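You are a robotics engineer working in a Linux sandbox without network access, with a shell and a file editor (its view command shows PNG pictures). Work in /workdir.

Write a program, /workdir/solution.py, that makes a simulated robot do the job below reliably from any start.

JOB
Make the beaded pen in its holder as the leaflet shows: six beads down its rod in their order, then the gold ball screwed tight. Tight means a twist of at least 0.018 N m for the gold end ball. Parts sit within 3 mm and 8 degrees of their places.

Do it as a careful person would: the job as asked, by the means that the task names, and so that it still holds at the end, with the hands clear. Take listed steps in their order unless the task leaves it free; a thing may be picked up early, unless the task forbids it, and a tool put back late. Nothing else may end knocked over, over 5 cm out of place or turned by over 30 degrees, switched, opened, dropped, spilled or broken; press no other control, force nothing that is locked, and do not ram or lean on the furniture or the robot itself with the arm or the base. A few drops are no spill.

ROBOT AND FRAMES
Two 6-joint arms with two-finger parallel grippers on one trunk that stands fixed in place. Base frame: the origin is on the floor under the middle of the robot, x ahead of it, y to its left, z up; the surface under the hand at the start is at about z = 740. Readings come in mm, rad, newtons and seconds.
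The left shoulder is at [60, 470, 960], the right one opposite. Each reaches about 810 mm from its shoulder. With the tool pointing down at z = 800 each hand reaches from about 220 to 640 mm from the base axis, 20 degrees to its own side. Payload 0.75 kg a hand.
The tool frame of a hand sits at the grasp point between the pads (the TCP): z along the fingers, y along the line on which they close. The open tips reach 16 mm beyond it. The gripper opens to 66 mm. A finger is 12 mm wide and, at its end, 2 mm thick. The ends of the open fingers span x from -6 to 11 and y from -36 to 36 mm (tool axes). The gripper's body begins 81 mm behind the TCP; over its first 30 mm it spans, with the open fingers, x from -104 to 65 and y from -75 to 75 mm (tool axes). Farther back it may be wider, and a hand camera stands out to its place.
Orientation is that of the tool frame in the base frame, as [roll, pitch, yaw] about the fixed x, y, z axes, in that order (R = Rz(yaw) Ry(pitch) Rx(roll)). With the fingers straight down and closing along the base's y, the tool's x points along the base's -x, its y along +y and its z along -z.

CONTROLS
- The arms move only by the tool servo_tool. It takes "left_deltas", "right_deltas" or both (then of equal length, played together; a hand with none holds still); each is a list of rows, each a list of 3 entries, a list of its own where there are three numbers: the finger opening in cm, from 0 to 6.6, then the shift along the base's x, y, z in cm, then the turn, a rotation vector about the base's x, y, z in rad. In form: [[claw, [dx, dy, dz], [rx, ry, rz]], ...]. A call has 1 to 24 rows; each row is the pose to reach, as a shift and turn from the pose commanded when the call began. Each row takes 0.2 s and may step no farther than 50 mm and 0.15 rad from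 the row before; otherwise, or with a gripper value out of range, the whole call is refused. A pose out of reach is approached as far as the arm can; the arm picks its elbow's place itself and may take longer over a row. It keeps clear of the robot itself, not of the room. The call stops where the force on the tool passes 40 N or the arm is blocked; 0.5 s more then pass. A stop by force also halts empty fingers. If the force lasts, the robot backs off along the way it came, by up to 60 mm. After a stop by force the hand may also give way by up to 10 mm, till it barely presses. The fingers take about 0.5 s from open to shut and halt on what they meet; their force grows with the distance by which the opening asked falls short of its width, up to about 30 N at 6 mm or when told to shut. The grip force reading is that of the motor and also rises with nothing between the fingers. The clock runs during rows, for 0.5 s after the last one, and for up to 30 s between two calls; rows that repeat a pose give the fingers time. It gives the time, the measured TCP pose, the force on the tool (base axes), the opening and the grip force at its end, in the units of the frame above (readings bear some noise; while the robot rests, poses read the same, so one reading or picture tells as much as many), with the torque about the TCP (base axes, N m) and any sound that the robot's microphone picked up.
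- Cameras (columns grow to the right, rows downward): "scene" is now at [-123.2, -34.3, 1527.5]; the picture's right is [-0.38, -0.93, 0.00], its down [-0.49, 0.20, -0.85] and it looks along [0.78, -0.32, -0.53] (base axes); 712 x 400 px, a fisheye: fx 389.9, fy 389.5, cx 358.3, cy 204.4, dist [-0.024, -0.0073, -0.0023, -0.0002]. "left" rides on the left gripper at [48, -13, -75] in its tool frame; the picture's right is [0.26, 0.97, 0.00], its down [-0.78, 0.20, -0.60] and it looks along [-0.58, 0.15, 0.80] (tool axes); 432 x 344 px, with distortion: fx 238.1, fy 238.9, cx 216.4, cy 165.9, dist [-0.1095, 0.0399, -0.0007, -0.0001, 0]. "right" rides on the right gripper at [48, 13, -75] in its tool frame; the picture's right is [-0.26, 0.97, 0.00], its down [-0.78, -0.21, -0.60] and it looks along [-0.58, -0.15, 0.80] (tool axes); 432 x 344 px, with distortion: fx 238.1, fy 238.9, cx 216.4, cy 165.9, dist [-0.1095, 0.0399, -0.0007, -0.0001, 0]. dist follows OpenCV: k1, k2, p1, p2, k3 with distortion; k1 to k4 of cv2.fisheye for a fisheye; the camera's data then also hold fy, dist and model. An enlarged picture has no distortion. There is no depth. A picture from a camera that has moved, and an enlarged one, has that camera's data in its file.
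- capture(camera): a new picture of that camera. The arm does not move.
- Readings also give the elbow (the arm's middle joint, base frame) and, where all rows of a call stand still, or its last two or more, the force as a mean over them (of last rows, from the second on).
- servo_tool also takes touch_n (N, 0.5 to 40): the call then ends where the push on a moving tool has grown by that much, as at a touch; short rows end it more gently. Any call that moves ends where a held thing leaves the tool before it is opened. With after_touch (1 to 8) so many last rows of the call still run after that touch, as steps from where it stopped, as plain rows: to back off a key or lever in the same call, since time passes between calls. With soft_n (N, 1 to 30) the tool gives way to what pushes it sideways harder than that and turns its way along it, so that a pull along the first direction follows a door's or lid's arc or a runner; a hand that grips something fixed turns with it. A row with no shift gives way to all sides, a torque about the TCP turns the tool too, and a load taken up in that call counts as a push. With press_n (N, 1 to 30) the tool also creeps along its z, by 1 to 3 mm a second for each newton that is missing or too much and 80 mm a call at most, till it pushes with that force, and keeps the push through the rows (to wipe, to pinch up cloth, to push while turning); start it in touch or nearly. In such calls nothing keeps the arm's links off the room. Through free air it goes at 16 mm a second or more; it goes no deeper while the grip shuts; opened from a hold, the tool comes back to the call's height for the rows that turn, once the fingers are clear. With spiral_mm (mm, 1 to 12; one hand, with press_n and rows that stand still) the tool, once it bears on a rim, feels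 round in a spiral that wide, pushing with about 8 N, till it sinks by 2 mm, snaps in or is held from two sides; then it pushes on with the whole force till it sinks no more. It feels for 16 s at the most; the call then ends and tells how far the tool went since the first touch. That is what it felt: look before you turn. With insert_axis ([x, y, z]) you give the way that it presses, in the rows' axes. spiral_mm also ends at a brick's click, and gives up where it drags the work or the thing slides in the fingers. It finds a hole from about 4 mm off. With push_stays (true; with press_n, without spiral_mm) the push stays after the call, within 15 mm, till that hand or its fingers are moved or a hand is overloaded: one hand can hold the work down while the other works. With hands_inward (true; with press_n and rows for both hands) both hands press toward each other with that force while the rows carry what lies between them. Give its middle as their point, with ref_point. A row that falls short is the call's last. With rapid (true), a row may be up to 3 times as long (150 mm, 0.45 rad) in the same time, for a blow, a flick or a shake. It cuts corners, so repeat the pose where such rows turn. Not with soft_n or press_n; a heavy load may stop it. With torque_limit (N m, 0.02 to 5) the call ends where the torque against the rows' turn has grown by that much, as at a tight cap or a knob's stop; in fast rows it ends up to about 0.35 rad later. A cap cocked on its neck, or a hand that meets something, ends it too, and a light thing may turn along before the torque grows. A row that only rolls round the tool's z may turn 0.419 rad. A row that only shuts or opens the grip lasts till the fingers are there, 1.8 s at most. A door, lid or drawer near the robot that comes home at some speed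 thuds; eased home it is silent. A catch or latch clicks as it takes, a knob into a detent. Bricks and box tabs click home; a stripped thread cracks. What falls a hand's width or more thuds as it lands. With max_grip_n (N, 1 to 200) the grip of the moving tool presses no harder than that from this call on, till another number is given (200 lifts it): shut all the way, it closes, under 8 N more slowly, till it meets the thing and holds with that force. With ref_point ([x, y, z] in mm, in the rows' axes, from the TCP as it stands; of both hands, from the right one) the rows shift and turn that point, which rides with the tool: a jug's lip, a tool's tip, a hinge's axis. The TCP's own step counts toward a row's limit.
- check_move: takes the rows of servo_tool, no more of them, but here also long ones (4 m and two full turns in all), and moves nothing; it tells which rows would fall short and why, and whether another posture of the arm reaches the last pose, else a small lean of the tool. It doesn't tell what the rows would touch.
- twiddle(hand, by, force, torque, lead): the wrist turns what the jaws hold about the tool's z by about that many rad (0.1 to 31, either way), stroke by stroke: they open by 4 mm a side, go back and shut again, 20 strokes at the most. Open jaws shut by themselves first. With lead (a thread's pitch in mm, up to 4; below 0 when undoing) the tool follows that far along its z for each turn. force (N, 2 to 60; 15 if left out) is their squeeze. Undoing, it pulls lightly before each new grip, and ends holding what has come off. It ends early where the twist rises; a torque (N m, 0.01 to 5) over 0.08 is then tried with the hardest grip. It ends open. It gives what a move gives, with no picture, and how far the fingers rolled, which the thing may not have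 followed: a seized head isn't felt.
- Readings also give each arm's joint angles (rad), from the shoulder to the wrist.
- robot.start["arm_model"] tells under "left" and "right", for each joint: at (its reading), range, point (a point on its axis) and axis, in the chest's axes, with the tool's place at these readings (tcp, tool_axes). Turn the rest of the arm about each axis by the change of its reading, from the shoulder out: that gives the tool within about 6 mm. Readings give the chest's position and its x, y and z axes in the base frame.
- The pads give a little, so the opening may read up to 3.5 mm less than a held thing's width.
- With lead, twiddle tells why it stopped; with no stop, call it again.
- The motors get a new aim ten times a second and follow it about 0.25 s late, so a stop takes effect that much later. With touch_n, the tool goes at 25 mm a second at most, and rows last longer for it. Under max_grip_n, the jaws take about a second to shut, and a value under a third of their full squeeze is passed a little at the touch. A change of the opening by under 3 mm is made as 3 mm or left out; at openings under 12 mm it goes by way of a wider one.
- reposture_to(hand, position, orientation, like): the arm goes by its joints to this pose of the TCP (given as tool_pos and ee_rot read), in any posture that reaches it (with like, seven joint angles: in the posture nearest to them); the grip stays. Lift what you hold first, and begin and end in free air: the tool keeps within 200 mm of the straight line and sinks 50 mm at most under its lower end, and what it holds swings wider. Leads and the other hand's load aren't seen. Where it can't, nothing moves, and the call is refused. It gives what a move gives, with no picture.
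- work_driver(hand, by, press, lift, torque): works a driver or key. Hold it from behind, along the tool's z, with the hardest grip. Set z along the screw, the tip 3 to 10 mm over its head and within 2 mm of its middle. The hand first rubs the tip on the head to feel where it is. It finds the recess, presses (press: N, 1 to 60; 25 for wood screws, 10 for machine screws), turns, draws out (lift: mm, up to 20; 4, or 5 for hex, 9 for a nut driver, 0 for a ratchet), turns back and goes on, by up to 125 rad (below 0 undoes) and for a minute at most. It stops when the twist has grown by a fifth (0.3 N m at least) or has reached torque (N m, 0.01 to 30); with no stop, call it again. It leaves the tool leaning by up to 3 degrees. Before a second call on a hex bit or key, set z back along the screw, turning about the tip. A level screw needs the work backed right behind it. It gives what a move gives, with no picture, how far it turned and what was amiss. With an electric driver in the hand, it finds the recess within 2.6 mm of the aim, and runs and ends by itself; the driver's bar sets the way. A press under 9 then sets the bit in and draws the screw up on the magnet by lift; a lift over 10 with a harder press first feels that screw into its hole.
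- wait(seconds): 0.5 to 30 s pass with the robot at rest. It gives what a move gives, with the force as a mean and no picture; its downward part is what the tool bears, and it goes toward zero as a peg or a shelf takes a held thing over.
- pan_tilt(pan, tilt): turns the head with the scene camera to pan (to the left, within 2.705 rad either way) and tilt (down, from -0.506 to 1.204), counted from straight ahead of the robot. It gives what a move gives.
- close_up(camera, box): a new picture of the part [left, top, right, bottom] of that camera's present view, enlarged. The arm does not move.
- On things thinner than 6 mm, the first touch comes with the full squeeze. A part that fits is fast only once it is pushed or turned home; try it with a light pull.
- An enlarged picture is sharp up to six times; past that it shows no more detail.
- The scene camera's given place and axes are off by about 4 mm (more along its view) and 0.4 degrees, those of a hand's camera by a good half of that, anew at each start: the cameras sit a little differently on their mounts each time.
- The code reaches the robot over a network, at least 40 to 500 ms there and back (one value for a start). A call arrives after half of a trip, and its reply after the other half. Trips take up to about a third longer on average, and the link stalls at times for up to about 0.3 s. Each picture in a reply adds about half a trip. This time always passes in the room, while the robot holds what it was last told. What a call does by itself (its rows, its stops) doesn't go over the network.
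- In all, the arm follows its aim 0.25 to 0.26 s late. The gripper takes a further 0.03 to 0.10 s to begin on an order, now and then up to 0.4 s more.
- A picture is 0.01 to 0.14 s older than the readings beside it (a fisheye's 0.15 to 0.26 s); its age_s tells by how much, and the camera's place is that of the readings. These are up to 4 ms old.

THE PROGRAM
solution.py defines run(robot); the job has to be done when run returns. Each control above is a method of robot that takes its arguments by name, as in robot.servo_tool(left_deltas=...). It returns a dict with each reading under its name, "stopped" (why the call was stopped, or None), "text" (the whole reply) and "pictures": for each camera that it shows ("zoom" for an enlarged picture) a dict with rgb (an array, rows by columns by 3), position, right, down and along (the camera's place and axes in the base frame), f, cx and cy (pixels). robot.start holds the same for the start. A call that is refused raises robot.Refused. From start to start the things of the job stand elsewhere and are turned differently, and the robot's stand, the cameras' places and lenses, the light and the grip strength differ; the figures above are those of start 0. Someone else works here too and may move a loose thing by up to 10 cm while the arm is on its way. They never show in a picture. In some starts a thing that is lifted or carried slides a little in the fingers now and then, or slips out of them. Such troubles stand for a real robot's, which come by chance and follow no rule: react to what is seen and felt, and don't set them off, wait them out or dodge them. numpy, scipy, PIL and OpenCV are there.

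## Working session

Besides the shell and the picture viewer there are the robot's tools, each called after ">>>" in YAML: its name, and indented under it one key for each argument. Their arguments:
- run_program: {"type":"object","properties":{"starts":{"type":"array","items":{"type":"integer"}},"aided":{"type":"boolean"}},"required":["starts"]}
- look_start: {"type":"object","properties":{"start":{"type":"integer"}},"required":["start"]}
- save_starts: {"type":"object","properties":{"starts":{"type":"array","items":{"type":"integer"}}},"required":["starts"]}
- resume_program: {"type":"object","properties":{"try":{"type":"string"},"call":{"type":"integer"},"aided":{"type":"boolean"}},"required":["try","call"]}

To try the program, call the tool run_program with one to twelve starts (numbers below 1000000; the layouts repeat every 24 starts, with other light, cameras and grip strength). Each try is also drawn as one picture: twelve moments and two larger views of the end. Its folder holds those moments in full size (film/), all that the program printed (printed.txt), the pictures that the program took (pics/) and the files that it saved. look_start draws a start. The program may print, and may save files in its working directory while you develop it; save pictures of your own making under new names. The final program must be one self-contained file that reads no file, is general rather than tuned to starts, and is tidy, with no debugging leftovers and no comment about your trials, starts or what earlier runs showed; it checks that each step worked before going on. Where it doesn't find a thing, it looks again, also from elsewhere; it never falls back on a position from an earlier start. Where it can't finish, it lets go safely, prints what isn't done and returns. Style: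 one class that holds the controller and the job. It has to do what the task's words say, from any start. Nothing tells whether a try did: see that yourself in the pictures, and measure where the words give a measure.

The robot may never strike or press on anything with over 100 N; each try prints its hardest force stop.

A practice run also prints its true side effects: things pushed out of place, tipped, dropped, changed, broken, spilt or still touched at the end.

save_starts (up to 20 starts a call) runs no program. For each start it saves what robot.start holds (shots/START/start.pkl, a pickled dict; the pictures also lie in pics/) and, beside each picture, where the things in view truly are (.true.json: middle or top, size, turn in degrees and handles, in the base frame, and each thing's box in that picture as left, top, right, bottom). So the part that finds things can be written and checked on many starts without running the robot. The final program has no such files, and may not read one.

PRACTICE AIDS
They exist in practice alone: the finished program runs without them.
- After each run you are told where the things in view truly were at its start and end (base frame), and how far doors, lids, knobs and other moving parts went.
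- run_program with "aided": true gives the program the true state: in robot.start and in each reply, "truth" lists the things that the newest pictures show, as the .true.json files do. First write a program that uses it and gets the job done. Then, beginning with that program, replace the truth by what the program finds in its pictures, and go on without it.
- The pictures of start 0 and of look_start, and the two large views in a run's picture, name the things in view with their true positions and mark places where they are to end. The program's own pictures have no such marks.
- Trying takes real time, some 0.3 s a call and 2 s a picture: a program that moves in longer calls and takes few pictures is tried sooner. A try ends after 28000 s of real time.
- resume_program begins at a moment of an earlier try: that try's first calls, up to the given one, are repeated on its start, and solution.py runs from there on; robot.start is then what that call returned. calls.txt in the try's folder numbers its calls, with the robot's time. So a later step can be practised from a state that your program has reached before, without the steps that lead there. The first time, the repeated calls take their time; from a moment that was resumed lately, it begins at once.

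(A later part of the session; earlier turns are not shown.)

```bash
cd /workdir; cut -c1-220 runs/027_start1/log.txt | sed -n 1,130p
```

```text
   1    1.2 > calibrate l
   2    2.3  = move err=[-0.8 -1.6 6.1] dq=[4 -8 -7 0 0 -2] ---+-- sag=[1 18 9 0 2] drag=[5 11 4]
   3    3.4  = set_fingers 36 -> 36.0 M=0.026
   5    4.7  = set_fingers 16 -> 16.0 M=0.004
   6    4.7  fingers [0.8 -2.2 -0.6] [0.3 0.1 0.2] 0.96
   7    6.9 > calibrate r
   8    8.0  = move err=[-3.1 0.4 4.1] dq=[2 -11 0 0 6 -7] --0+-- sag=[1 17 11 0 4] drag=[5 10 6]
   9    9.1  = set_fingers 36 -> 36.0 M=-0.035
  11   10.4  = set_fingers 16 -> 16.0 M=0.061
  12   10.4  fingers [-0.5 0.4 1.7] [0.1 -0.0 -0.1] 0.98
  18   12.2 = survey pen=[526.0 158.0] boards=2 whit[331 -78 749]0.85 blac[457 9 763]0.81 purp[422 260 748]0.81 red [416 -81 766]0.81 teal[578 99 748]0.81 gree[466 -44 768]0.77 blue[557 370 766]0.73 yell[397 25 763]0.69 
  18   12.2 > learn_rod l
  20   23.4  = move err=[0.6 0.1 0.5] dq=[0 1 -3 -3 1 2] -+++-- sag=[1 18 8 -2 3] drag=[5 11 5]
  20   23.4  > find_rod l [526.0 158.0 913.0] 32
  22   24.6   rod #1 merit=2.86 d=[-2.7 -3.1 2.1]
  24   27.3   rod #2 merit=2.45 d=[-1.3 -3.6 0.5]
  24   27.3   locate [523.5 154.5 914.8] d=[-2.5 -3.5 1.8] axis=[-2.2 1.1] misfit=0.2
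  25   29.6  = find_rod [521.7 155.4 914.7] skew=[1.1 2.2 0.0]
  27   33.0 = move err=[-1.6 0.2 2.6] dq=[0 -8 2 0 0 -3] +-++-+ sag=[1 16 9 -2 3] drag=[5 9 5]
  27   33.0 > learn_rod r
  27   33.0 > put_on r white round bead
  29   33.0  = survey pen=[526.0 158.0] boards=2 whit[331 -78 749]0.86 blac[457 9 763]0.81 purp[422 260 748]0.81 red [416 -81 766]0.81 teal[578 99 748]0.80 gree[466 -44 768]0.77 blue[557 370 766]0.72 yell[398 25 763]0.69
  29   33.0  = is_on whit False whit@29:[328.0, -77.0, 749.0] t113 y128
  29   33.0  > pick r white round bead
  29   33.0   = plan_grasp left heading=-60 radial=-64 tilt=27 op=32.91454466805902 merit=25.3
  31   45.5   = move err=[3.1 -1.3 -1.2] dq=[-3 10 -14 -6 4 6] -++--+ sag=[0 19 4 -4 4] drag=[5 9 5]
  32   45.5   recog #3 whit d=[-7.2 -7.6 0.3] tool=[15.1 -11.8 62.7] axis=[-52.7 -23.5]- sc=0.67 hole=0.59 0.3s
  32   45.5   = plan_grasp right heading=27 radial=55 tilt=28 op=32.91454466805902 merit=15.5
  34   51.6   = move err=[-1.3 0.2 -0.3] dq=[0 -2 2 0 4 -2] +-+--+ sag=[0 18 5 -4 4] drag=[5 8 5]
  36   56.9   = move err=[0.1 4.9 0.7] dq=[3 5 -10 -1 -6 6] -++--+ sag=[1 19 7 0 2] drag=[5 10 6]
  37   56.9   recog #4 whit d=[-13.0 13.2 4.6] tool=[24.1 12.4 56.8] axis=[-53.3 -27.1]+ sc=0.71 hole=0.70 0.3s
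  37   56.9   > close_in r whit . [3.5 0.0 11.0] R
  38   59.1    = move err=[-0.1 0.4 -0.3] dq=[-2 0 0 8 -5 -2] ++---+ sag=[0 19 7 4 -1] drag=[5 10 6]
  39   59.1    track #5 whit d=[0.1 -1.4 -1.4] tool=[14.8 -2.3 27.5] axis=[-53.0 -27.0]+ sc=0.58 hole=0.66 0.1s
  40   60.8    = move err=[0.0 2.5 2.4] dq=[1 -3 -3 5 -3 -7] +++--+ sag=[0 17 6 7 -2] drag=[5 10 7]
  41   61.9    = move err=[0.3 0.1 -0.1] dq=[-2 1 -3 14 1 -16] -++--+ sag=[0 18 5 15 -1] drag=[5 10 7]
  42   61.9    track #6 whit d=[-0.7 -1.2 -0.3] tool=[6.2 -0.3 10.2] axis=[-52.8 -27.1]+ sc=0.75 hole=0.51 0.1s
  43   64.1   = set_fingers 0 -> 16.6 M=-0.009
  44   66.0   = move err=[0.6 -1.9 -2.0] dq=[-1 5 -1 -1 6 -3] --+++- sag=[0 19 5 15 1] drag=[5 11 7]
  45   67.3   = move err=[1.0 -2.0 -1.8] dq=[-1 4 0 -10 5 11] --+++- sag=[0 21 5 9 4] drag=[5 11 7]
  46   67.3   track #7 whit d=[-1.0 -0.5 -0.5] tool=[7.0 -0.0 10.0] axis=[-54.0 -26.3]+ sc=0.77 hole=0.62 0.1s
  46   67.3   = inspect c=[7.0 -0.0 10.0] lean=-39.1 side=-2.3 op=16.6 whit@46:[328.0, -80.0, 786.0] t114 y128
  46   67.3  > set_down r
  49   76.8   REACH right hand out of reach, approached as far as the arm can row 6 (row 6: the arm would meet the robot's body; short by 27.0 mm and 0.017 rad)
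  49   76.8   RAISE RuntimeError('the right arm stopped short: None')
  49   76.8  RAISE RuntimeError('the right arm stopped short: None')
  49   76.8 > clear_hand r
  49   76.8  > set_down r
  51   80.8   REACH right hand out of reach, approached as far as the arm can row 6 (row 6: the arm would meet the robot's body; short by 34.0 mm and 0.017 rad)
  51   80.8   RAISE RuntimeError('the right arm stopped short: None')
  51   80.8  > set_down r
  53   84.5   REACH right hand out of reach, approached as far as the arm can row 6 (row 6: the arm would meet the robot's body; short by 32.0 mm and 0.017 rad)
  53   84.5   RAISE RuntimeError('the right arm stopped short: None')
  53   84.5  > set_down r
  55   88.4   REACH right hand out of reach, approached as far as the arm can row 6 (row 6: the arm would meet the robot's body; short by 32.0 mm and 0.017 rad)
  55   88.4   RAISE RuntimeError('the right arm stopped short: None')
  55   88.4 > put_on r white round bead
  58   96.8  = move err=[-0.5 -1.8 -8.5] dq=[-5 -16 51 2 -49 -7] ++--++ sag=[-2 16 22 10 -23] drag=[6 15 12]
  61   97.8  = survey pen=[526.0 158.0] boards=2 blac[457 9 763]0.82 purp[422 260 748]0.81 teal[578 99 748]0.81 red [416 -81 766]0.81 gree[466 -44 768]0.77 blue[557 370 766]0.73 yell[397 25 763]0.69 gold[459 340 748]0.58
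  61   97.8  = is_on whit False whit@61:[477.0, -410.0, 1108.0] t119 y113
  61   97.8  > pick r white round bead
  61   97.8   = plan_grasp right heading=-75 radial=19 tilt=37 op=32.91454466805902 merit=-187.1
  63  108.3   = move err=[-2.3 -0.6 0.6] dq=[3 3 -3 -4 17 17] ++++-+ sag=[-2 17 21 9 -17] drag=[6 15 12]
  64  108.3   recog #8 whit NONE
  65  108.3   recog #9 whit NONE
  65  108.3   RAISE RuntimeError("the white round bead isn't where it seemed to be")
  65  108.3  RAISE RuntimeError("the white round bead isn't where it seemed to be")
  65  108.3 > clear_hand r
  65  108.3  > set_down r
  68  121.3   REACH right hand out of reach, approached as far as the arm can row 6 (row 6: the arm would meet the robot's body; short by 27.0 mm and 0.017 rad)
  68  121.3   RAISE RuntimeError('the right arm stopped short: None')
  68  121.3  > set_down r
  70  125.0   REACH right hand out of reach, approached as far as the arm can row 6 (row 6: the arm would meet the robot's body; short by 36.0 mm and 0.017 rad)
  70  125.0   RAISE RuntimeError('the right arm stopped short: None')
  70  125.0  > set_down r
  72  128.8   REACH right hand out of reach, approached as far as the arm can row 6 (row 6: the arm would meet the robot's body; short by 38.0 mm and 0.017 rad)
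  72  128.8   RAISE RuntimeError('the right arm stopped short: None')
  72  128.8 > put_on r white round bead
  75  137.4  = move err=[-4.5 -3.8 -6.9] dq=[-5 -22 49 -5 -29 -3] ++-+++ sag=[-5 5 38 6 -28] drag=[6 15 12]
  78  138.4  = survey pen=[526.0 158.0] boards=2 whit[489 -284 748]0.84 blac[457 9 763]0.82 purp[422 260 748]0.81 red [416 -81 766]0.81 teal[578 99 748]0.80 gree[466 -44 768]0.77 blue[557 370 766]0.72 yell[397 25 763]0.6
  78  138.4  = is_on whit False whit@78:[487.0, -282.0, 749.0] t90 y-77
  78  138.4  > pick r white round bead
  78  138.4   = plan_grasp right heading=-0 radial=23 tilt=22 op=32.91454466805902 merit=-65.7
  80  147.3   = move err=[1.5 1.8 -2.6] dq=[8 16 -19 -15 20 24] +++--+ sag=[-2 10 32 1 -20] drag=[6 15 12]
  81  147.3   recog #10 whit d=[-2.5 11.1 3.3] tool=[15.6 9.0 57.5] axis=[78.5 11.4]+ sc=0.74 hole=0.86 0.4s
  81  147.3   = plan_grasp right heading=-4 radial=23 tilt=42 op=32.91454466805902 merit=-79.0
  83  152.6   = move err=[5.9 3.5 3.3] dq=[4 7 -25 30 11 -32] +++--+ sag=[-1 13 23 11 -17] drag=[6 15 12]
  84  152.6   recog #11 whit d=[-14.4 13.7 -1.9] tool=[44.0 8.1 51.2] axis=[-76.6 -13.3]- sc=0.70 hole=0.50 0.4s
  84  152.6   > close_in r whit . [3.5 0.0 11.0] R
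  85  154.8    = move err=[7.0 2.6 2.7] dq=[2 10 -19 -15 20 13] ++--++ sag=[0 18 16 3 -10] drag=[6 15 7]
  86  156.1    = move err=[5.8 2.1 5.8] dq=[-1 -4 -12 -5 9 3] --++-- sag=[0 17 12 1 -7] drag=[6 14 10]
  87  157.4    = move err=[1.0 -1.0 -1.1] dq=[-3 4 -3 2 1 -8] -+++-- sag=[0 18 10 2 -6] drag=[6 13 10]
  88  157.4    track #12 whit d=[-0.3 -3.0 -1.2] tool=[17.2 -2.0 23.2] axis=[-77.4 -12.5]- sc=0.70 hole=0.74 0.1s
  89  159.1    = move err=[-0.3 -0.6 -0.6] dq=[1 2 1 0 4 3] -++-++ sag=[0 19 11 2 -5] drag=[6 13 10]
  90  159.1    track #13 whit d=[-0.1 -1.8 -0.8] tool=[4.5 -1.3 10.6] axis=[-77.5 -12.5]- sc=0.75 hole=0.64 0.1s
  91  161.0   = set_fingers 0 -> 16.7 M=0.017
  92  162.9   = move err=[1.6 -0.4 0.9] dq=[-2 -1 -4 10 0 -7] --++-- sag=[0 19 8 5 -5] drag=[6 13 10]
  93  164.2   = move err=[0.1 1.0 2.0] dq=[2 -5 1 -4 0 7] +-++-- sag=[1 17 9 3 -4] drag=[5 13 10]
  94  164.2   track #14 whit d=[-0.8 -0.0 -0.4] tool=[4.4 -0.1 10.2] axis=[-78.0 -12.0]- sc=0.64 hole=0.54 0.1s
  94  164.2   = inspect c=[4.4 -0.1 10.2] lean=-46.1 side=-15.8 op=16.7 whit@94:[486.0, -282.0, 789.0] t90 y-77
  94  164.2  > set_down r
  97  174.5   REACH right hand out of reach, approached as far as the arm can row 6 (row 6: the arm would meet the robot's body; short by 28.0 mm and 0.017 rad)
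  97  174.5   RAISE RuntimeError('the right arm stopped short: None')
  97  174.5  RAISE RuntimeError('the right arm stopped short: None')
  97  174.5 > clear_hand r
  97  174.5  > set_down r
  99  178.2   REACH right hand out of reach, approached as far as the arm can row 6 (row 6: the arm would meet the robot's body; short by 33.0 mm and 0.017 rad)
  99  178.2   RAISE RuntimeError('the right arm stopped short: None')
  99  178.2  > set_down r
 101  181.9   REACH right hand out of reach, approached as far as the arm can row 6 (row 6: the arm would meet the robot's body; short by 33.0 mm and 0.017 rad)
 101  181.9   RAISE RuntimeError('the right arm stopped short: None')
 101  181.9  > set_down r
 103  185.7   REACH right hand out of reach, approached as far as the arm can row 6 (row 6: the arm would meet the robot's body; short by 30.0 mm and 0.017 rad)
 103  185.7   RAISE RuntimeError('the right arm stopped short: None')
 103  185.7 > put_on r white round bead
 106  194.2  = move err=[-0.6 -1.0 -6.3] dq=[-3 -6 28 2 -22 -7] ++-+++ sag=[-1 14 19 3 -12] drag=[5 15 12]
 109  195.1  = survey pen=[526.0 158.0] boards=2 blac[457 9 763]0.82 purp[421 259 748]0.81 teal[578 99 748]0.80 red [416 -81 766]0.80 gree[466 -44 768]0.77 blue[557 370 766]0.72 yell[397 25 763]0.68 gold[459 340 748]0.58
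 109  195.1  = is_on whit False whit@109:[480.0, -409.0, 1109.0] t69 y-56
 109  195.1  > pick r white round bead
 109  195.1   = plan_grasp right heading=15 radial=10 tilt=22 op=32.91454466805902 merit=-190.3
 111  203.8   = move err=[0.6 1.2 0.9] dq=[2 1 -7 2 10 3] ++++-- sag=[0 15 16 4 -9] drag=[5 15 12]
 112  203.8   recog #15 whit NONE
 113  203.8   recog #16 whit NONE
 113  203.8   RAISE RuntimeError("the white round bead isn't where it seemed to be")
 113  203.8  RAISE RuntimeError("the white round bead isn't where it seemed to be")
 113  203.8 > clear_hand r
 113  203.8  > set_down r
 116  215.3   REACH right hand out of reach, approached as far as the arm can row 6 (row 6: the arm would meet the robot's body; short by 27.0 mm and 0.017 rad)
 116  215.3   RAISE RuntimeError('the right arm stopped short: None')
 116  215.3  > set_down r
```

```bash
cd /workdir; ls runs/027_start1 | head; sed -n 40,52p runs/027_start1/calls.txt | cut -c1-400; grep -h REACH runs/027_*/log.txt | cut -c1-300 | sort | uniq -c | sort -rn | head -20
```

```text
calls.txt
dbg
film
film.png
log.txt
pics
printed.txt
solution.py
40 60.8 s servo_tool
41 61.9 s servo_tool
42 62.1 s close_up
43 64.1 s servo_tool
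44 66.0 s servo_tool
45 67.3 s servo_tool
46 67.5 s close_up
47 73.4 s servo_tool
48 74.9 s servo_tool
49 76.8 s servo_tool
50 78.8 s servo_tool
51 80.8 s servo_tool
52 82.6 s servo_tool
      1  366  529.4   REACH right hand out of reach, approached as far as the arm can row 5 (row 5: the arm would meet the robot's body; short by 5.0 mm and 0.0 rad)
      1  364  526.0   REACH right hand out of reach, approached as far as the arm can row 6 (row 6: the arm would meet the robot's body; short by 34.0 mm and 0.017 rad)
      1  362  522.3   REACH right hand out of reach, approached as far as the arm can row 5 (row 5: the arm would meet the robot's body; short by 9.0 mm and 0.0 rad)
      1  360  518.9   REACH right hand out of reach, approached as far as the arm can row 6 (row 6: the arm would meet the robot's body; short by 24.0 mm and 0.0 rad)
      1  320  486.6   REACH left hand out of reach, approached as far as the arm can row 6 (row 6: the arm would meet the robot's body; short by 36.0 mm and 0.017 rad)
      1  318  482.7   REACH left hand out of reach, approached as far as the arm can row 5 (row 5: the arm would meet the robot's body; short by 4.0 mm and 0.0 rad)
      1  316  479.0   REACH left hand out of reach, approached as far as the arm can row 9 (row 9: the arm would meet the robot's body; short by 9.0 mm and 0.017 rad)
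      1  309  459.5   REACH left hand out of reach, approached as far as the arm can row 6 (row 6: the arm would meet the robot's body; short by 37.0 mm and 0.017 rad)
      1  307  455.9   REACH left hand out of reach, approached as far as the arm can row 5 (row 5: the arm would meet the robot's body; short by 4.0 mm and 0.0 rad)
      1  305  452.4   REACH left hand out of reach, approached as far as the arm can row 8 (row 8: the arm would meet the robot's body; short by 18.0 mm and 0.017 rad)
      1  298  433.4   REACH left hand out of reach, approached as far as the arm can row 5 (row 5: the arm would meet the robot's body; short by 4.0 mm and 0.0 rad)
      1  296  430.0   REACH left hand out of reach, approached as far as the arm can row 5 (row 5: the arm would meet the robot's body; short by 4.0 mm and 0.0 rad)
      1  294  426.5   REACH left hand out of reach, approached as far as the arm can row 7 (row 7: the arm would meet the robot's body; short by 21.0 mm and 0.017 rad)
      1  287  407.9   REACH left hand out of reach, approached as far as the arm can row 6 (row 6: the arm would meet the robot's body; short by 37.0 mm and 0.017 rad)
      1  285  404.3   REACH left hand out of reach, approached as far as the arm can row 6 (row 6: the arm would meet the robot's body; short by 34.0 mm and 0.017 rad)
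      1  283  400.7   REACH left hand out of reach, approached as far as the arm can row 6 (row 6: the arm would meet the robot's body; short by 19.0 mm and 0.0 rad)
      1  276  382.6   REACH left hand out of reach, approached as far as the arm can row 6 (row 6: the arm would meet the robot's body; short by 31.0 mm and 0.0 rad)
      1  274  378.9   REACH left hand out of reach, approached as far as the arm can row 6 (row 6: the arm would meet the robot's body; short by 32.0 mm and 0.0 rad)
      1  272  375.2   REACH left hand out of reach, approached as far as the arm can row 7 (row 7: the arm would meet the robot's body; short by 23.0 mm and 0.0 rad)
      1  153  297.7   REACH right hand out of reach, approached as far as the arm can row 6 (row 6: the arm would meet the robot's body; short by 33.0 mm and 0.017 rad)
```

```bash
cd /workdir; grep -n -B14 -A3 "REACH" runs/027_start2/log.txt | cut -c1-200 | sed -n 1,40p; echo ......; grep -n -B60 -A3 "REACH" runs/027_start11/log.txt | cut -c1-200 | sed -n 1,70p; ls runs/027_start1/film runs/027_start1/pics | head -40
```

```text
311- 264  361.4   = inspect c=[5.0 0.2 10.8] lean=-52.7 side=-55.8 op=16.7 purp@264:[527.0, 8.0, 903.0] t1 y-159
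312- 264  361.4   = is_caught False went=[8.4 4.7 -9.7]
313- 265  363.6   = move err=[-1.1 -0.8 -2.3] dq=[4 1 5 -9 -6 12] +---++ sag=[2 24 8 -1 7] drag=[5 15 7]
314- 265  363.6   > find_rod l [527.1 10.3 919.4] 12
315- 267  364.9    rod #62 merit=2.67 d=[-1.9 -0.2 0.0]
316- 269  366.9    rod #63 merit=2.35 d=[-1.6 0.1 -0.4]
317- 269  366.9    locate [524.9 10.5 919.6] d=[-2.1 0.1 0.2] axis=[-0.6 -0.2] misfit=0.2
318- 270  368.6   = find_rod [524.6 10.4 919.5] skew=[3.6 -0.5 -0.0]
319- 270  368.6   > align l [524.6 10.4 919.5]
320- 270  368.6    RAISE RuntimeError('the part has turned in the fingers')
321- 270  368.6   RAISE RuntimeError('the part has turned in the fingers')
322- 270  368.6  RAISE RuntimeError('the part has turned in the fingers')
323- 270  368.6 > clear_hand l
324- 270  368.6  > set_down l
325: 272  375.2   REACH left hand out of reach, approached as far as the arm can row 7 (row 7: the arm would meet the robot's body; short by 23.0 mm and 0.0 rad)
326- 272  375.2   RAISE RuntimeError('the left arm stopped short: None')
327- 272  375.2  > set_down l
328: 274  378.9   REACH left hand out of reach, approached as far as the arm can row 6 (row 6: the arm would meet the robot's body; short by 32.0 mm and 0.0 rad)
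329- 274  378.9   RAISE RuntimeError('the left arm stopped short: None')
330- 274  378.9  > set_down l
331: 276  382.6   REACH left hand out of reach, approached as far as the arm can row 6 (row 6: the arm would meet the robot's body; short by 31.0 mm and 0.0 rad)
332- 276  382.6   RAISE RuntimeError('the left arm stopped short: None')
333- 276  382.6 > put_on l purple round bead
334- 278  389.0  = move err=[0.2 5.5 -9.3] dq=[-30 -2 32 38 -22 -51] +---++ sag=[-15 24 26 20 -5] drag=[5 15 7]
335- 281  389.9  = survey pen=[522.0 10.0] boards=2 gree[551 -205 768]0.78 red [515 -255 766]0.76 blue[553 223 765]0.71 gold[411 199 748]0.58
336- 281  389.9  = is_on purp False purp@280:[480.0, 411.0, 1109.0] t18 y-121
337- 281  389.9  > pick l purple round bead
338- 281  389.9   > search l purple round bead
339- 281  389.9    RAISE RuntimeError('a pose is out of reach')
340- 281  389.9   RAISE RuntimeError('a pose is out of reach')
341- 281  389.9  RAISE RuntimeError('a pose is out of reach')
342- 281  389.9 > clear_hand l
343- 281  389.9  > set_down l
344: 283  400.7   REACH left hand out of reach, approached as far as the arm can row 6 (row 6: the arm would meet the robot's body; short by 19.0 mm and 0.0 rad)
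345- 283  400.7   RAISE RuntimeError('the left arm stopped short: None')
346- 283  400.7  > set_down l
347: 285  404.3   REACH left hand out of reach, approached as far as the arm can row 6 (row 6: the arm would meet the robot's body; short by 34.0 mm and 0.017 rad)
348- 285  404.3   RAISE RuntimeError('the left arm stopped short: None')
349- 285  404.3  > set_down l
350: 287  407.9   REACH left hand out of reach, approached as far as the arm can row 6 (row 6: the arm would meet the robot's body; short by 37.0 mm and 0.017 rad)
......
366- 307  431.3    = move err=[-1.0 -0.3 -0.9] dq=[1 -2 7 3 -8 1] ++++-- sag=[1 26 11 -2 -1] drag=[5 14 9]
367- 308  432.4    = move err=[2.1 -0.7 2.1] dq=[-3 3 -14 2 11 -4] -+-++- sag=[-1 26 6 -2 3] drag=[5 14 5]
368- 309  433.6    = move err=[1.8 -1.0 1.2] dq=[-1 4 -13 0 8 0] +-++-+ sag=[-1 27 1 -2 6] drag=[5 15 9]
369- 310  434.7    = move err=[-0.1 -0.6 0.1] dq=[0 -1 2 2 -4 0] +-++-+ sag=[-1 27 3 -2 4] drag=[5 15 9]
370- 311  434.7    track #71 gold d=[0.0 -0.2 0.3] tool=[4.7 0.9 10.0] axis=[-58.8 -0.7]- sc=0.79 hole=0.43 0.1s
371- 312  436.7   = set_fingers 0 -> 14.8 M=-0.059
372- 313  438.2   = move err=[-1.2 0.7 0.0] dq=[0 -2 5 2 0 0] +-+-++ sag=[-1 25 6 -1 4] drag=[5 15 9]
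373- 314  439.4   = move err=[-0.4 -0.5 0.1] dq=[2 -2 3 -2 -4 -3] +---++ sag=[-1 24 7 -2 1] drag=[5 15 9]
374- 315  439.4   track #72 gold d=[-1.1 0.1 0.1] tool=[4.5 0.1 11.3] axis=[-59.8 -3.4]- sc=0.80 hole=0.43 0.1s
375- 315  439.4   = inspect c=[4.5 0.1 11.3] lean=105.5 side=1.8 op=14.8 gold@315:[378.0, 78.0, 789.0] t118 y-146
376- 315  439.4  > set_down l
377- 317  445.2   = move err=[-2.3 1.4 -0.3] dq=[2 -12 22 5 -12 6] +++--+ sag=[0 20 15 -1 -3] drag=[5 15 9]
378- 317  445.2   > lower l [4.5 0.1 11.3] [320.0 0.0 783.0] R range(10, 70, 4)
379- 318  446.8    = move err=[-0.8 0.1 0.1] dq=[1 -2 1 3 0 1] -+---+ sag=[0 20 15 -1 -3] drag=[5 15 9]
380- 319  448.1    = move err=[-0.7 -0.5 -1.2] dq=[1 4 -6 4 2 0] -+---+ sag=[0 20 15 -1 -3] drag=[5 15 9]
381- 320  449.5    = move err=[-0.9 -0.6 -2.5] dq=[1 5 -4 4 -2 3] -++--+ sag=[0 20 15 -1 -3] drag=[5 15 9]
382- 321  450.6    = move err=[-1.0 -0.1 -1.8] dq=[1 2 1 4 -3 -1] -++--+ sag=[0 20 15 -1 -3] drag=[5 15 9]
383- 322  451.9    = move err=[0.2 -1.0 -1.4] dq=[-1 8 -13 6 3 -5] -+---+ sag=[0 20 15 -1 -3] drag=[5 15 9]
384- 323  453.1    = move err=[-1.3 -1.9 0.4] dq=[2 1 -7 6 1 -5] +++--+ sag=[0 20 15 -1 -3] drag=[5 15 9]
385- 324  454.6    = move err=[-1.7 1.2 -1.2] dq=[2 0 3 4 3 -1] -++--+ sag=[0 20 15 -1 -3] drag=[5 15 9]
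386- 325  455.9    = move err=[-0.4 -1.6 2.2] dq=[1 3 -14 5 11 -5] -+---+ sag=[0 20 15 -1 -3] drag=[5 15 9]
387- 326  457.3    = move err=[0.2 -1.8 6.4] dq=[2 -6 -9 -2 13 -2] -++--+ sag=[0 20 15 -1 -3] drag=[5 15 9]
388- 326  457.3   = lower went=[0.2 -1.8 -35.9]
389- 328  459.4   = set_fingers 29.9 -> 30.0 M=0.032
390- 330  464.8  = move err=[-2.8 0.8 5.5] dq=[0 -13 -1 -2 4 2] --++-- sag=[0 15 14 -1 0] drag=[5 12 9]
391- 332  464.8  = survey pen=[472.0 14.0] boards=2 gree[378 -224 768]0.82 red [317 -211 766]0.78 blue[501 227 766]0.73 gold[322 0 748]0.62
392- 332  464.8  = is_on gold False gold@332:[324.0, -3.0, 748.0] t90 y-60
393- 332  464.8  > pick l gold end ball
394- 332  464.8   = plan_grasp left heading=30 radial=-61 tilt=32 op=29.9 merit=24.5
395- 334  474.6   = move err=[-0.3 1.8 -3.0] dq=[-2 -2 14 3 -11 0] -++--+ sag=[0 15 19 0 -4] drag=[5 12 9]
396- 335  474.6   recog #73 gold NONE
397- 336  474.6   recog #74 gold NONE
398- 336  474.6   RAISE RuntimeError("the gold end ball isn't where it seemed to be")
399- 336  474.6  RAISE RuntimeError("the gold end ball isn't where it seemed to be")
400- 336  474.6 > clear_hand l
401- 338  480.7  = move err=[-1.4 0.1 3.4] dq=[-2 -6 -3 5 4 -3] --++-- sag=[-1 12 17 1 -2] drag=[5 10 9]
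402- 338  480.7 > put_on l gold end ball
403- 340  480.7  = survey pen=[472.0 14.0] boards=2 gree[378 -224 768]0.82 red [317 -211 766]0.78 blue[501 227 766]0.73 gold[390 -26 748]0.61
404- 340  480.7  = is_on gold False gold@340:[392.0, -29.0, 748.0] t90 y99
405- 340  480.7  > pick l gold end ball
406- 340  480.7   = plan_grasp left heading=-60 radial=-56 tilt=27 op=29.9 merit=25.0
407- 342  490.3   = move err=[1.7 1.6 -3.1] dq=[-4 7 -4 0 5 -7] -+++-- sag=[-3 15 16 1 0] drag=[5 10 9]
408- 343  490.3   recog #75 gold d=[5.0 -5.5 -4.6] tool=[11.5 -0.5 69.1] axis=[-82.3 -4.3]- sc=0.69 hole=0.59 0.3s
409- 343  490.3   = plan_grasp right heading=-176 radial=53 tilt=-0 op=29.9 merit=-4.0
410- 345  495.9   = move err=[-0.1 -0.4 5.0] dq=[0 -1 -14 2 9 -2] --++-+ sag=[-3 15 8 3 5] drag=[5 10 9]
411- 347  503.1   = move err=[1.6 1.0 0.9] dq=[0 6 -14 -5 8 8] -+++-- sag=[2 20 9 2 9] drag=[6 13 10]
412- 348  503.1   recog #76 gold d=[0.1 -5.7 0.5] tool=[3.1 6.6 65.9] axis=[-79.0 -10.7]- sc=0.76 hole=0.00 0.3s
413- 348  503.1   > close_in r gold . [3.5 0.0 11.0] R
414- 349  505.1    = move err=[1.3 -0.1 1.1] dq=[0 0 -5 -5 4 1] -+++-- sag=[2 21 6 0 11] drag=[6 13 10]
415- 350  505.1    track #77 gold d=[0.4 0.1 0.4] tool=[4.4 0.1 30.0] axis=[78.7 11.3]+ sc=0.77 hole=0.00 0.1s
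416- 351  506.6    = move err=[-0.1 -1.5 -2.0] dq=[0 1 6 -5 -4 1] -+++-- sag=[2 21 9 -3 8] drag=[6 13 10]
417- 352  507.7    = move err=[-1.2 2.8 1.2] dq=[3 1 -6 6 1 -3] ++-++- sag=[3 21 7 -3 8] drag=[5 13 8]
418- 353  508.9    = move err=[0.4 1.3 -0.2] dq=[1 2 -3 -1 -4 -1] --++-- sag=[3 22 6 -3 7] drag=[6 14 9]
419- 354  508.9    track #78 gold d=[0.8 -0.3 0.4] tool=[5.5 1.3 9.8] axis=[-78.4 -11.6]- sc=0.75 hole=0.00 0.1s
420- 355  511.0   = set_fingers 0 -> 14.8 M=0.020
421- 356  512.4   = move err=[0.2 0.0 -0.3] dq=[0 0 2 -1 -4 1] --+++- sag=[3 21 6 -3 6] drag=[6 14 9]
422- 357  513.7   = move err=[-0.2 -0.5 0.8] dq=[0 -2 2 -1 2 1] ---++- sag=[3 20 7 -3 7] drag=[6 14 9]
423- 358  513.7   track #79 gold d=[1.4 0.2 -0.6] tool=[5.6 -0.1 9.8] axis=[-85.2 -3.6]- sc=0.75 hole=0.00 0.1s
424- 358  513.7   = inspect c=[5.6 -0.1 9.8] lean=-93.0 side=1.1 op=14.8 gold@358:[392.0, -30.0, 788.0] t90 y91
425- 358  513.7  > set_down r
426: 360  518.9   REACH right hand out of reach, approached as far as the arm can row 6 (row 6: the arm would meet the robot's body; short by 24.0 mm and 0.0 rad)
427- 360  518.9   RAISE RuntimeError('the right arm stopped short: None')
428- 360  518.9  RAISE RuntimeError('the right arm stopped short: None')
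429- 360  518.9 > clear_hand r
430- 360  518.9  > set_down r
431: 362  522.3   REACH right hand out of reach, approached as far as the arm can row 5 (row 5: the arm would meet the robot's body; short by 9.0 mm and 0.0 rad)
432- 362  522.3   RAISE RuntimeError('the right arm stopped short: None')
433- 362  522.3  > set_down r
434: 364  526.0   REACH right hand out of reach, approached as far as the arm can row 6 (row 6: the arm would meet the robot's body; short by 34.0 mm and 0.017 rad)
435- 364  526.0   RAISE RuntimeError('the right arm stopped short: None')
runs/027_start1/film:
00_0s.png
01_12s.png
02_33s.png
03_57s.png
04_73s.png
05_94s.png
06_123s.png
07_155s.png
08_184s.png
09_217s.png
10_257s.png
11_298s.png

runs/027_start1/pics:
000_left.json
000_left.png
000_right.json
000_right.png
000_scene.json
000_scene.png
004_zoom.json
004_zoom.png
006_zoom.json
006_zoom.png
011_zoom.json
011_zoom.png
013_zoom.json
013_zoom.png
016_scene.json
016_scene.png
017_zoom.json
017_zoom.png
018_zoom.json
018_zoom.png
019_zoom.json
019_zoom.png
020_zoom.json
020_zoom.png
025_zoom.json
```

View /workdir/runs/027_start1/film.png

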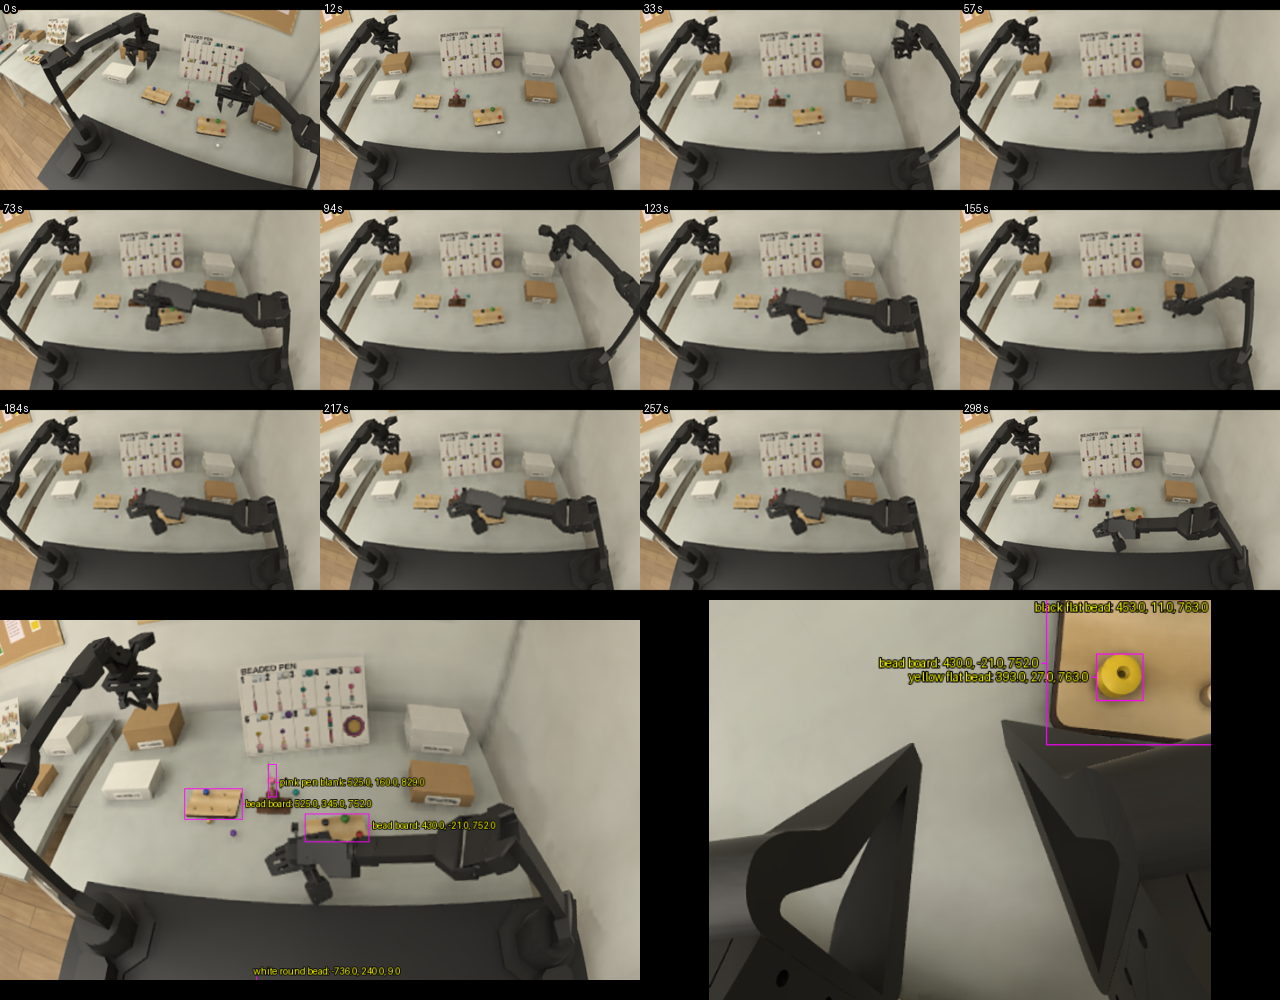

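```bash
cd /workdir; sed -n 280,313p runs/027_start2/log.txt | cut -c1-200; echo; grep -n "" runs/027_start11/log.txt | sed -n 325,362p | cut -c1-260; cat runs/027_start11/printed.txt | head -30
```

```text
 242  338.1    = move err=[-1.6 0.3 -0.5] dq=[0 -2 4 9 -2 -11] -+---+ sag=[2 24 8 3 4] drag=[5 15 6]
 243  338.1    track #53 purp d=[0.8 3.0 0.3] tool=[13.2 2.6 25.6] axis=[0.7 3.3]+ sc=0.71 hole=0.71 0.1s
 244  339.7    = move err=[0.1 -0.6 0.6] dq=[-1 -1 -3 17 -1 -21] -+---+ sag=[1 23 8 13 3] drag=[5 15 6]
 245  339.7    track #54 purp d=[0.7 1.3 0.1] tool=[4.6 1.3 11.3] axis=[0.7 4.2]+ sc=0.70 hole=0.81 0.1s
 246  341.4   = set_fingers 0 -> 16.7 M=-0.005
 247  343.5   = move err=[0.8 0.3 0.9] dq=[-1 -1 -1 -2 2 7] --+++- sag=[1 23 8 12 3] drag=[5 15 6]
 248  344.7   = move err=[1.5 0.1 2.0] dq=[-1 -1 -4 -3 5 5] --+++- sag=[1 22 6 10 6] drag=[5 15 6]
 249  344.7   track #55 purp d=[0.2 0.1 1.1] tool=[5.1 0.1 10.5] axis=[1.7 0.7]+ sc=0.80 hole=0.75 0.1s
 249  344.7   = inspect c=[5.1 0.1 10.5] lean=39.1 side=0.4 op=16.7 purp@249:[480.0, 58.0, 791.0] t3 y-129
 249  344.7  > thread l
 251  348.5   = move err=[1.5 2.2 -2.8] dq=[-2 2 3 -8 -1 2] -+++-- sag=[0 23 7 6 6] drag=[5 15 6]
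 251  348.5   > find_rod l [526.5 9.8 919.0] 12
 253  349.8    rod #56 merit=2.58 d=[0.7 0.8 0.8]
 255  351.9    rod #57 merit=2.05 d=[-0.3 1.0 0.8]
 255  351.9    locate [527.2 10.5 919.3] d=[0.7 0.7 0.3] axis=[-0.2 -0.3] misfit=0.6
 256  353.7   = find_rod [527.1 10.4 919.4] skew=[3.8 -1.1 0.0]
 256  353.7   > align l [527.1 10.4 919.4]
 257  354.7    = move err=[0.7 1.0 -1.5] dq=[-1 2 0 -4 1 9] ++++-- sag=[-1 24 7 3 6] drag=[5 15 6]
 258  354.7    track #58 purp d=[0.3 -0.2 -0.2] tool=[5.0 0.2 10.8] axis=[0.2 0.1]+ sc=0.88 hole=0.49 0.1s
 258  354.7    = inspect c=[5.0 0.2 10.8] lean=39.1 side=0.5 op=16.7 purp@258:[527.0, 9.0, 926.0] t1 y-159
 258  354.7    rod #59 merit=2.24 d=[-0.5 0.3 0.4]
 258  354.7   = align tip=[527.1 10.3 919.4] off=[1.0 0.8 5.1] elbow=1.143 pink@258:[525.0, 9.0, 829.0] t1 y-90 purp@258:[527.0, 9.0, 926.0] t1 y-159
 259  356.2   = move err=[-0.4 0.1 -1.2] dq=[1 2 -2 -3 5 -4] ++++-- sag=[0 24 6 2 9] drag=[5 15 6]
 259  356.2   > lower l [10.4 0.1 17.4] [527.1 10.3 919.4] R [3.0 8.0 13.0 18.0]
 260  357.5    = move err=[-0.1 -0.3 0.2] dq=[2 0 1 -7 -2 -1] ++++-- sag=[0 24 6 2 9] drag=[5 15 6]
 261  358.9    = move err=[1.0 1.0 -1.2] dq=[-1 -1 7 -4 -10 -6] -+++-- sag=[0 24 6 2 9] drag=[5 15 6]
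 262  360.2    = move err=[1.0 -0.2 1.4] dq=[1 -1 -1 -9 -4 11] ++++-+ sag=[0 24 6 2 9] drag=[5 15 6]
 263  361.4    = move err=[1.1 0.2 -0.1] dq=[1 1 0 -13 -5 13] ++++-- sag=[0 24 6 2 9] drag=[5 15 6]
 263  361.4   = lower went=[1.3 0.1 -18.4]
 264  361.4   track #60 purp d=[-0.1 0.0 0.0] tool=[5.1 0.2 10.8] axis=[-0.0 0.3]+ sc=0.83 hole=0.39 0.1s
 264  361.4   recog #61 purp d=[-0.0 0.0 0.0] tool=[5.0 0.2 10.8] axis=[57.3 32.7]+ sc=0.82 hole=0.51 0.3s
 264  361.4   = inspect c=[5.0 0.2 10.8] lean=-52.7 side=-55.8 op=16.7 purp@264:[527.0, 8.0, 903.0] t1 y-159
 264  361.4   = is_caught False went=[8.4 4.7 -9.7]
 265  363.6   = move err=[-1.1 -0.8 -2.3] dq=[4 1 5 -9 -6 12] +---++ sag=[2 24 8 -1 7] drag=[5 15 7]

325: 273  372.6  = survey pen=[472.0 14.0] boards=2 gree[378 -224 768]0.82 red [317 -211 766]0.78 blue[501 227 766]0.73 gold[464 89 748]0.59 purp[624 16 749]0.30
326: 274  372.6  = is_on purp True purp@274:[474.0, 10.0, 898.0] t0 y58
327: 274  372.6 > put_on r gold end ball
328: 276  372.6  = survey pen=[472.0 14.0] boards=2 gree[378 -224 768]0.82 red [317 -211 766]0.78 blue[501 227 766]0.73 gold[464 89 748]0.60
329: 276  372.6  = is_on gold False gold@276:[466.0, 85.0, 748.0] t0 y-54
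330: 276  372.6  > pick r gold end ball
331: 276  372.6   = plan_grasp left heading=-90 radial=-43 tilt=32 op=29.9 merit=24.5
332: 278  388.0   = move err=[0.5 2.3 -4.0] dq=[-2 4 7 1 -11 -13] ++++-- sag=[0 22 8 1 0] drag=[5 13 7]
333: 279  388.0   recog #64 gold d=[3.9 -3.1 -0.8] tool=[13.1 3.0 63.0] axis=[-1.5 1.1]+ sc=0.90 hole=0.00 0.3s
334: 279  388.0   > close_in l gold . [4.0 0.0 11.8] R
335: 280  390.0    = move err=[-2.4 0.2 -1.1] dq=[5 -3 8 -8 -5 8] ++-+-+ sag=[2 20 10 -3 -3] drag=[5 13 9]
336: 281  390.0    track #65 gold d=[-0.2 0.6 -0.1] tool=[12.7 1.4 25.0] axis=[-1.4 2.3]+ sc=0.82 hole=0.00 0.1s
337: 282  391.6    = move err=[2.1 -0.1 2.1] dq=[-1 -5 3 3 -9 -2] -+-+-- sag=[2 18 12 -1 -8] drag=[5 13 9]
338: 283  392.6    = move err=[0.6 0.2 -0.4] dq=[-3 2 1 14 -1 -7] ++++-- sag=[1 18 12 6 -8] drag=[6 13 9]
339: 284  392.6    track #66 gold d=[-0.1 0.6 0.3] tool=[4.0 -1.0 10.3] axis=[-0.9 0.6]+ sc=0.81 hole=0.00 0.1s
340: 285  394.4   = set_fingers 0 -> 15.2 M=-0.073
341: 286  396.2   = move err=[-3.4 0.3 -3.5] dq=[4 5 -2 -16 8 14] +-+-++ sag=[1 20 11 0 -6] drag=[6 14 9]
342: 287  397.5   = move err=[-0.6 1.5 -2.6] dq=[-1 5 -3 -9 6 6] --+-++ sag=[0 22 10 -5 -2] drag=[5 14 9]
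343: 288  397.5   track #67 gold d=[0.1 0.6 0.2] tool=[3.5 0.1 10.7] axis=[-1.7 0.5]+ sc=0.82 hole=0.00 0.1s
344: 288  397.5   = inspect c=[3.5 0.1 10.7] lean=31.6 side=-1.7 op=15.2 gold@288:[467.0, 87.0, 786.0] t1 y-54
345: 288  397.5  > thread l
346: 289  400.4   STOPPED stopped in row 7 (left hand): the held thing left the tool; the commanded pose is now the measured one
347: 289  400.4   RAISE RuntimeError('the left arm stopped short: stopped in row 7 (left hand): the held thing left the tool; the commanded pose is now the measured one')
348: 289  400.4  RAISE RuntimeError('the left arm stopped short: stopped in row 7 (left hand): the held thing left the tool; the commanded pose is now the measured one')
349: 289  400.4 > clear_hand l
350: 291  402.3  = set_fingers 30 -> 30.0 M=0.014
351: 293  406.0  = move err=[-1.2 -0.4 1.9] dq=[0 -6 2 3 -1 5] --+-++ sag=[0 19 11 -3 -3] drag=[5 14 9]
352: 294  406.9 > put_on l gold end ball
353: 296  406.9  = survey pen=[472.0 14.0] boards=2 gree[378 -224 768]0.82 red [317 -211 766]0.78 blue[501 227 766]0.73 gold[377 82 748]0.68
354: 296  406.9  = is_on gold False gold@296:[379.0, 78.0, 748.0] t120 y-139
355: 296  406.9  > pick l gold end ball
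356: 296  406.9   = plan_grasp right heading=60 radial=60 tilt=32 op=29.9 merit=25.5
357: 298  417.1   = move err=[-1.5 2.3 0.8] dq=[3 2 -6 6 2 -10] -++--+ sag=[-1 23 7 5 6] drag=[6 13 10]
358: 299  417.1   recog #68 gold d=[4.2 -8.9 0.8] tool=[24.8 -11.6 60.4] axis=[-59.5 -1.7]- sc=0.69 hole=0.40 0.3s
359: 299  417.1   = plan_grasp left heading=2 radial=-51 tilt=-15 op=29.9 merit=-5.6
360: 301  423.1   = move err=[-2.8 1.1 -0.7] dq=[5 -8 11 -3 -1 3] -+++-- sag=[2 18 14 4 6] drag=[6 13 10]
361: 303  427.6   = move err=[-0.6 0.2 -4.4] dq=[-2 10 -2 6 -1 -6] -++--- sag=[0 23 10 -3 -3] drag=[5 14 9]
362: 304  427.6   recog #69 gold d=[2.4 -4.0 -0.6] tool=[-4.9 -3.5 60.4] axis=[-60.0 1.0]- sc=0.75 hole=0.43 0.3s
Setback: the left arm stopped short: stopped in row 7 (left hand): the held thing left the tool; the commanded pose is now the measured one
Setback: the gold end ball isn't where it seemed to be
Setback: the right arm stopped short: None
Setback: the right arm stopped short: None
Setback: the right arm stopped short: None
Setback: the right arm stopped short: None
Setback: a pose is out of reach
Setback: a pose is out of reach
Setback: a pose is out of reach
Not done (a pose is out of reach): the gold end ball isn't on the rod; the ball isn't screwed tight
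calls 375 t 537 cpu 112
```

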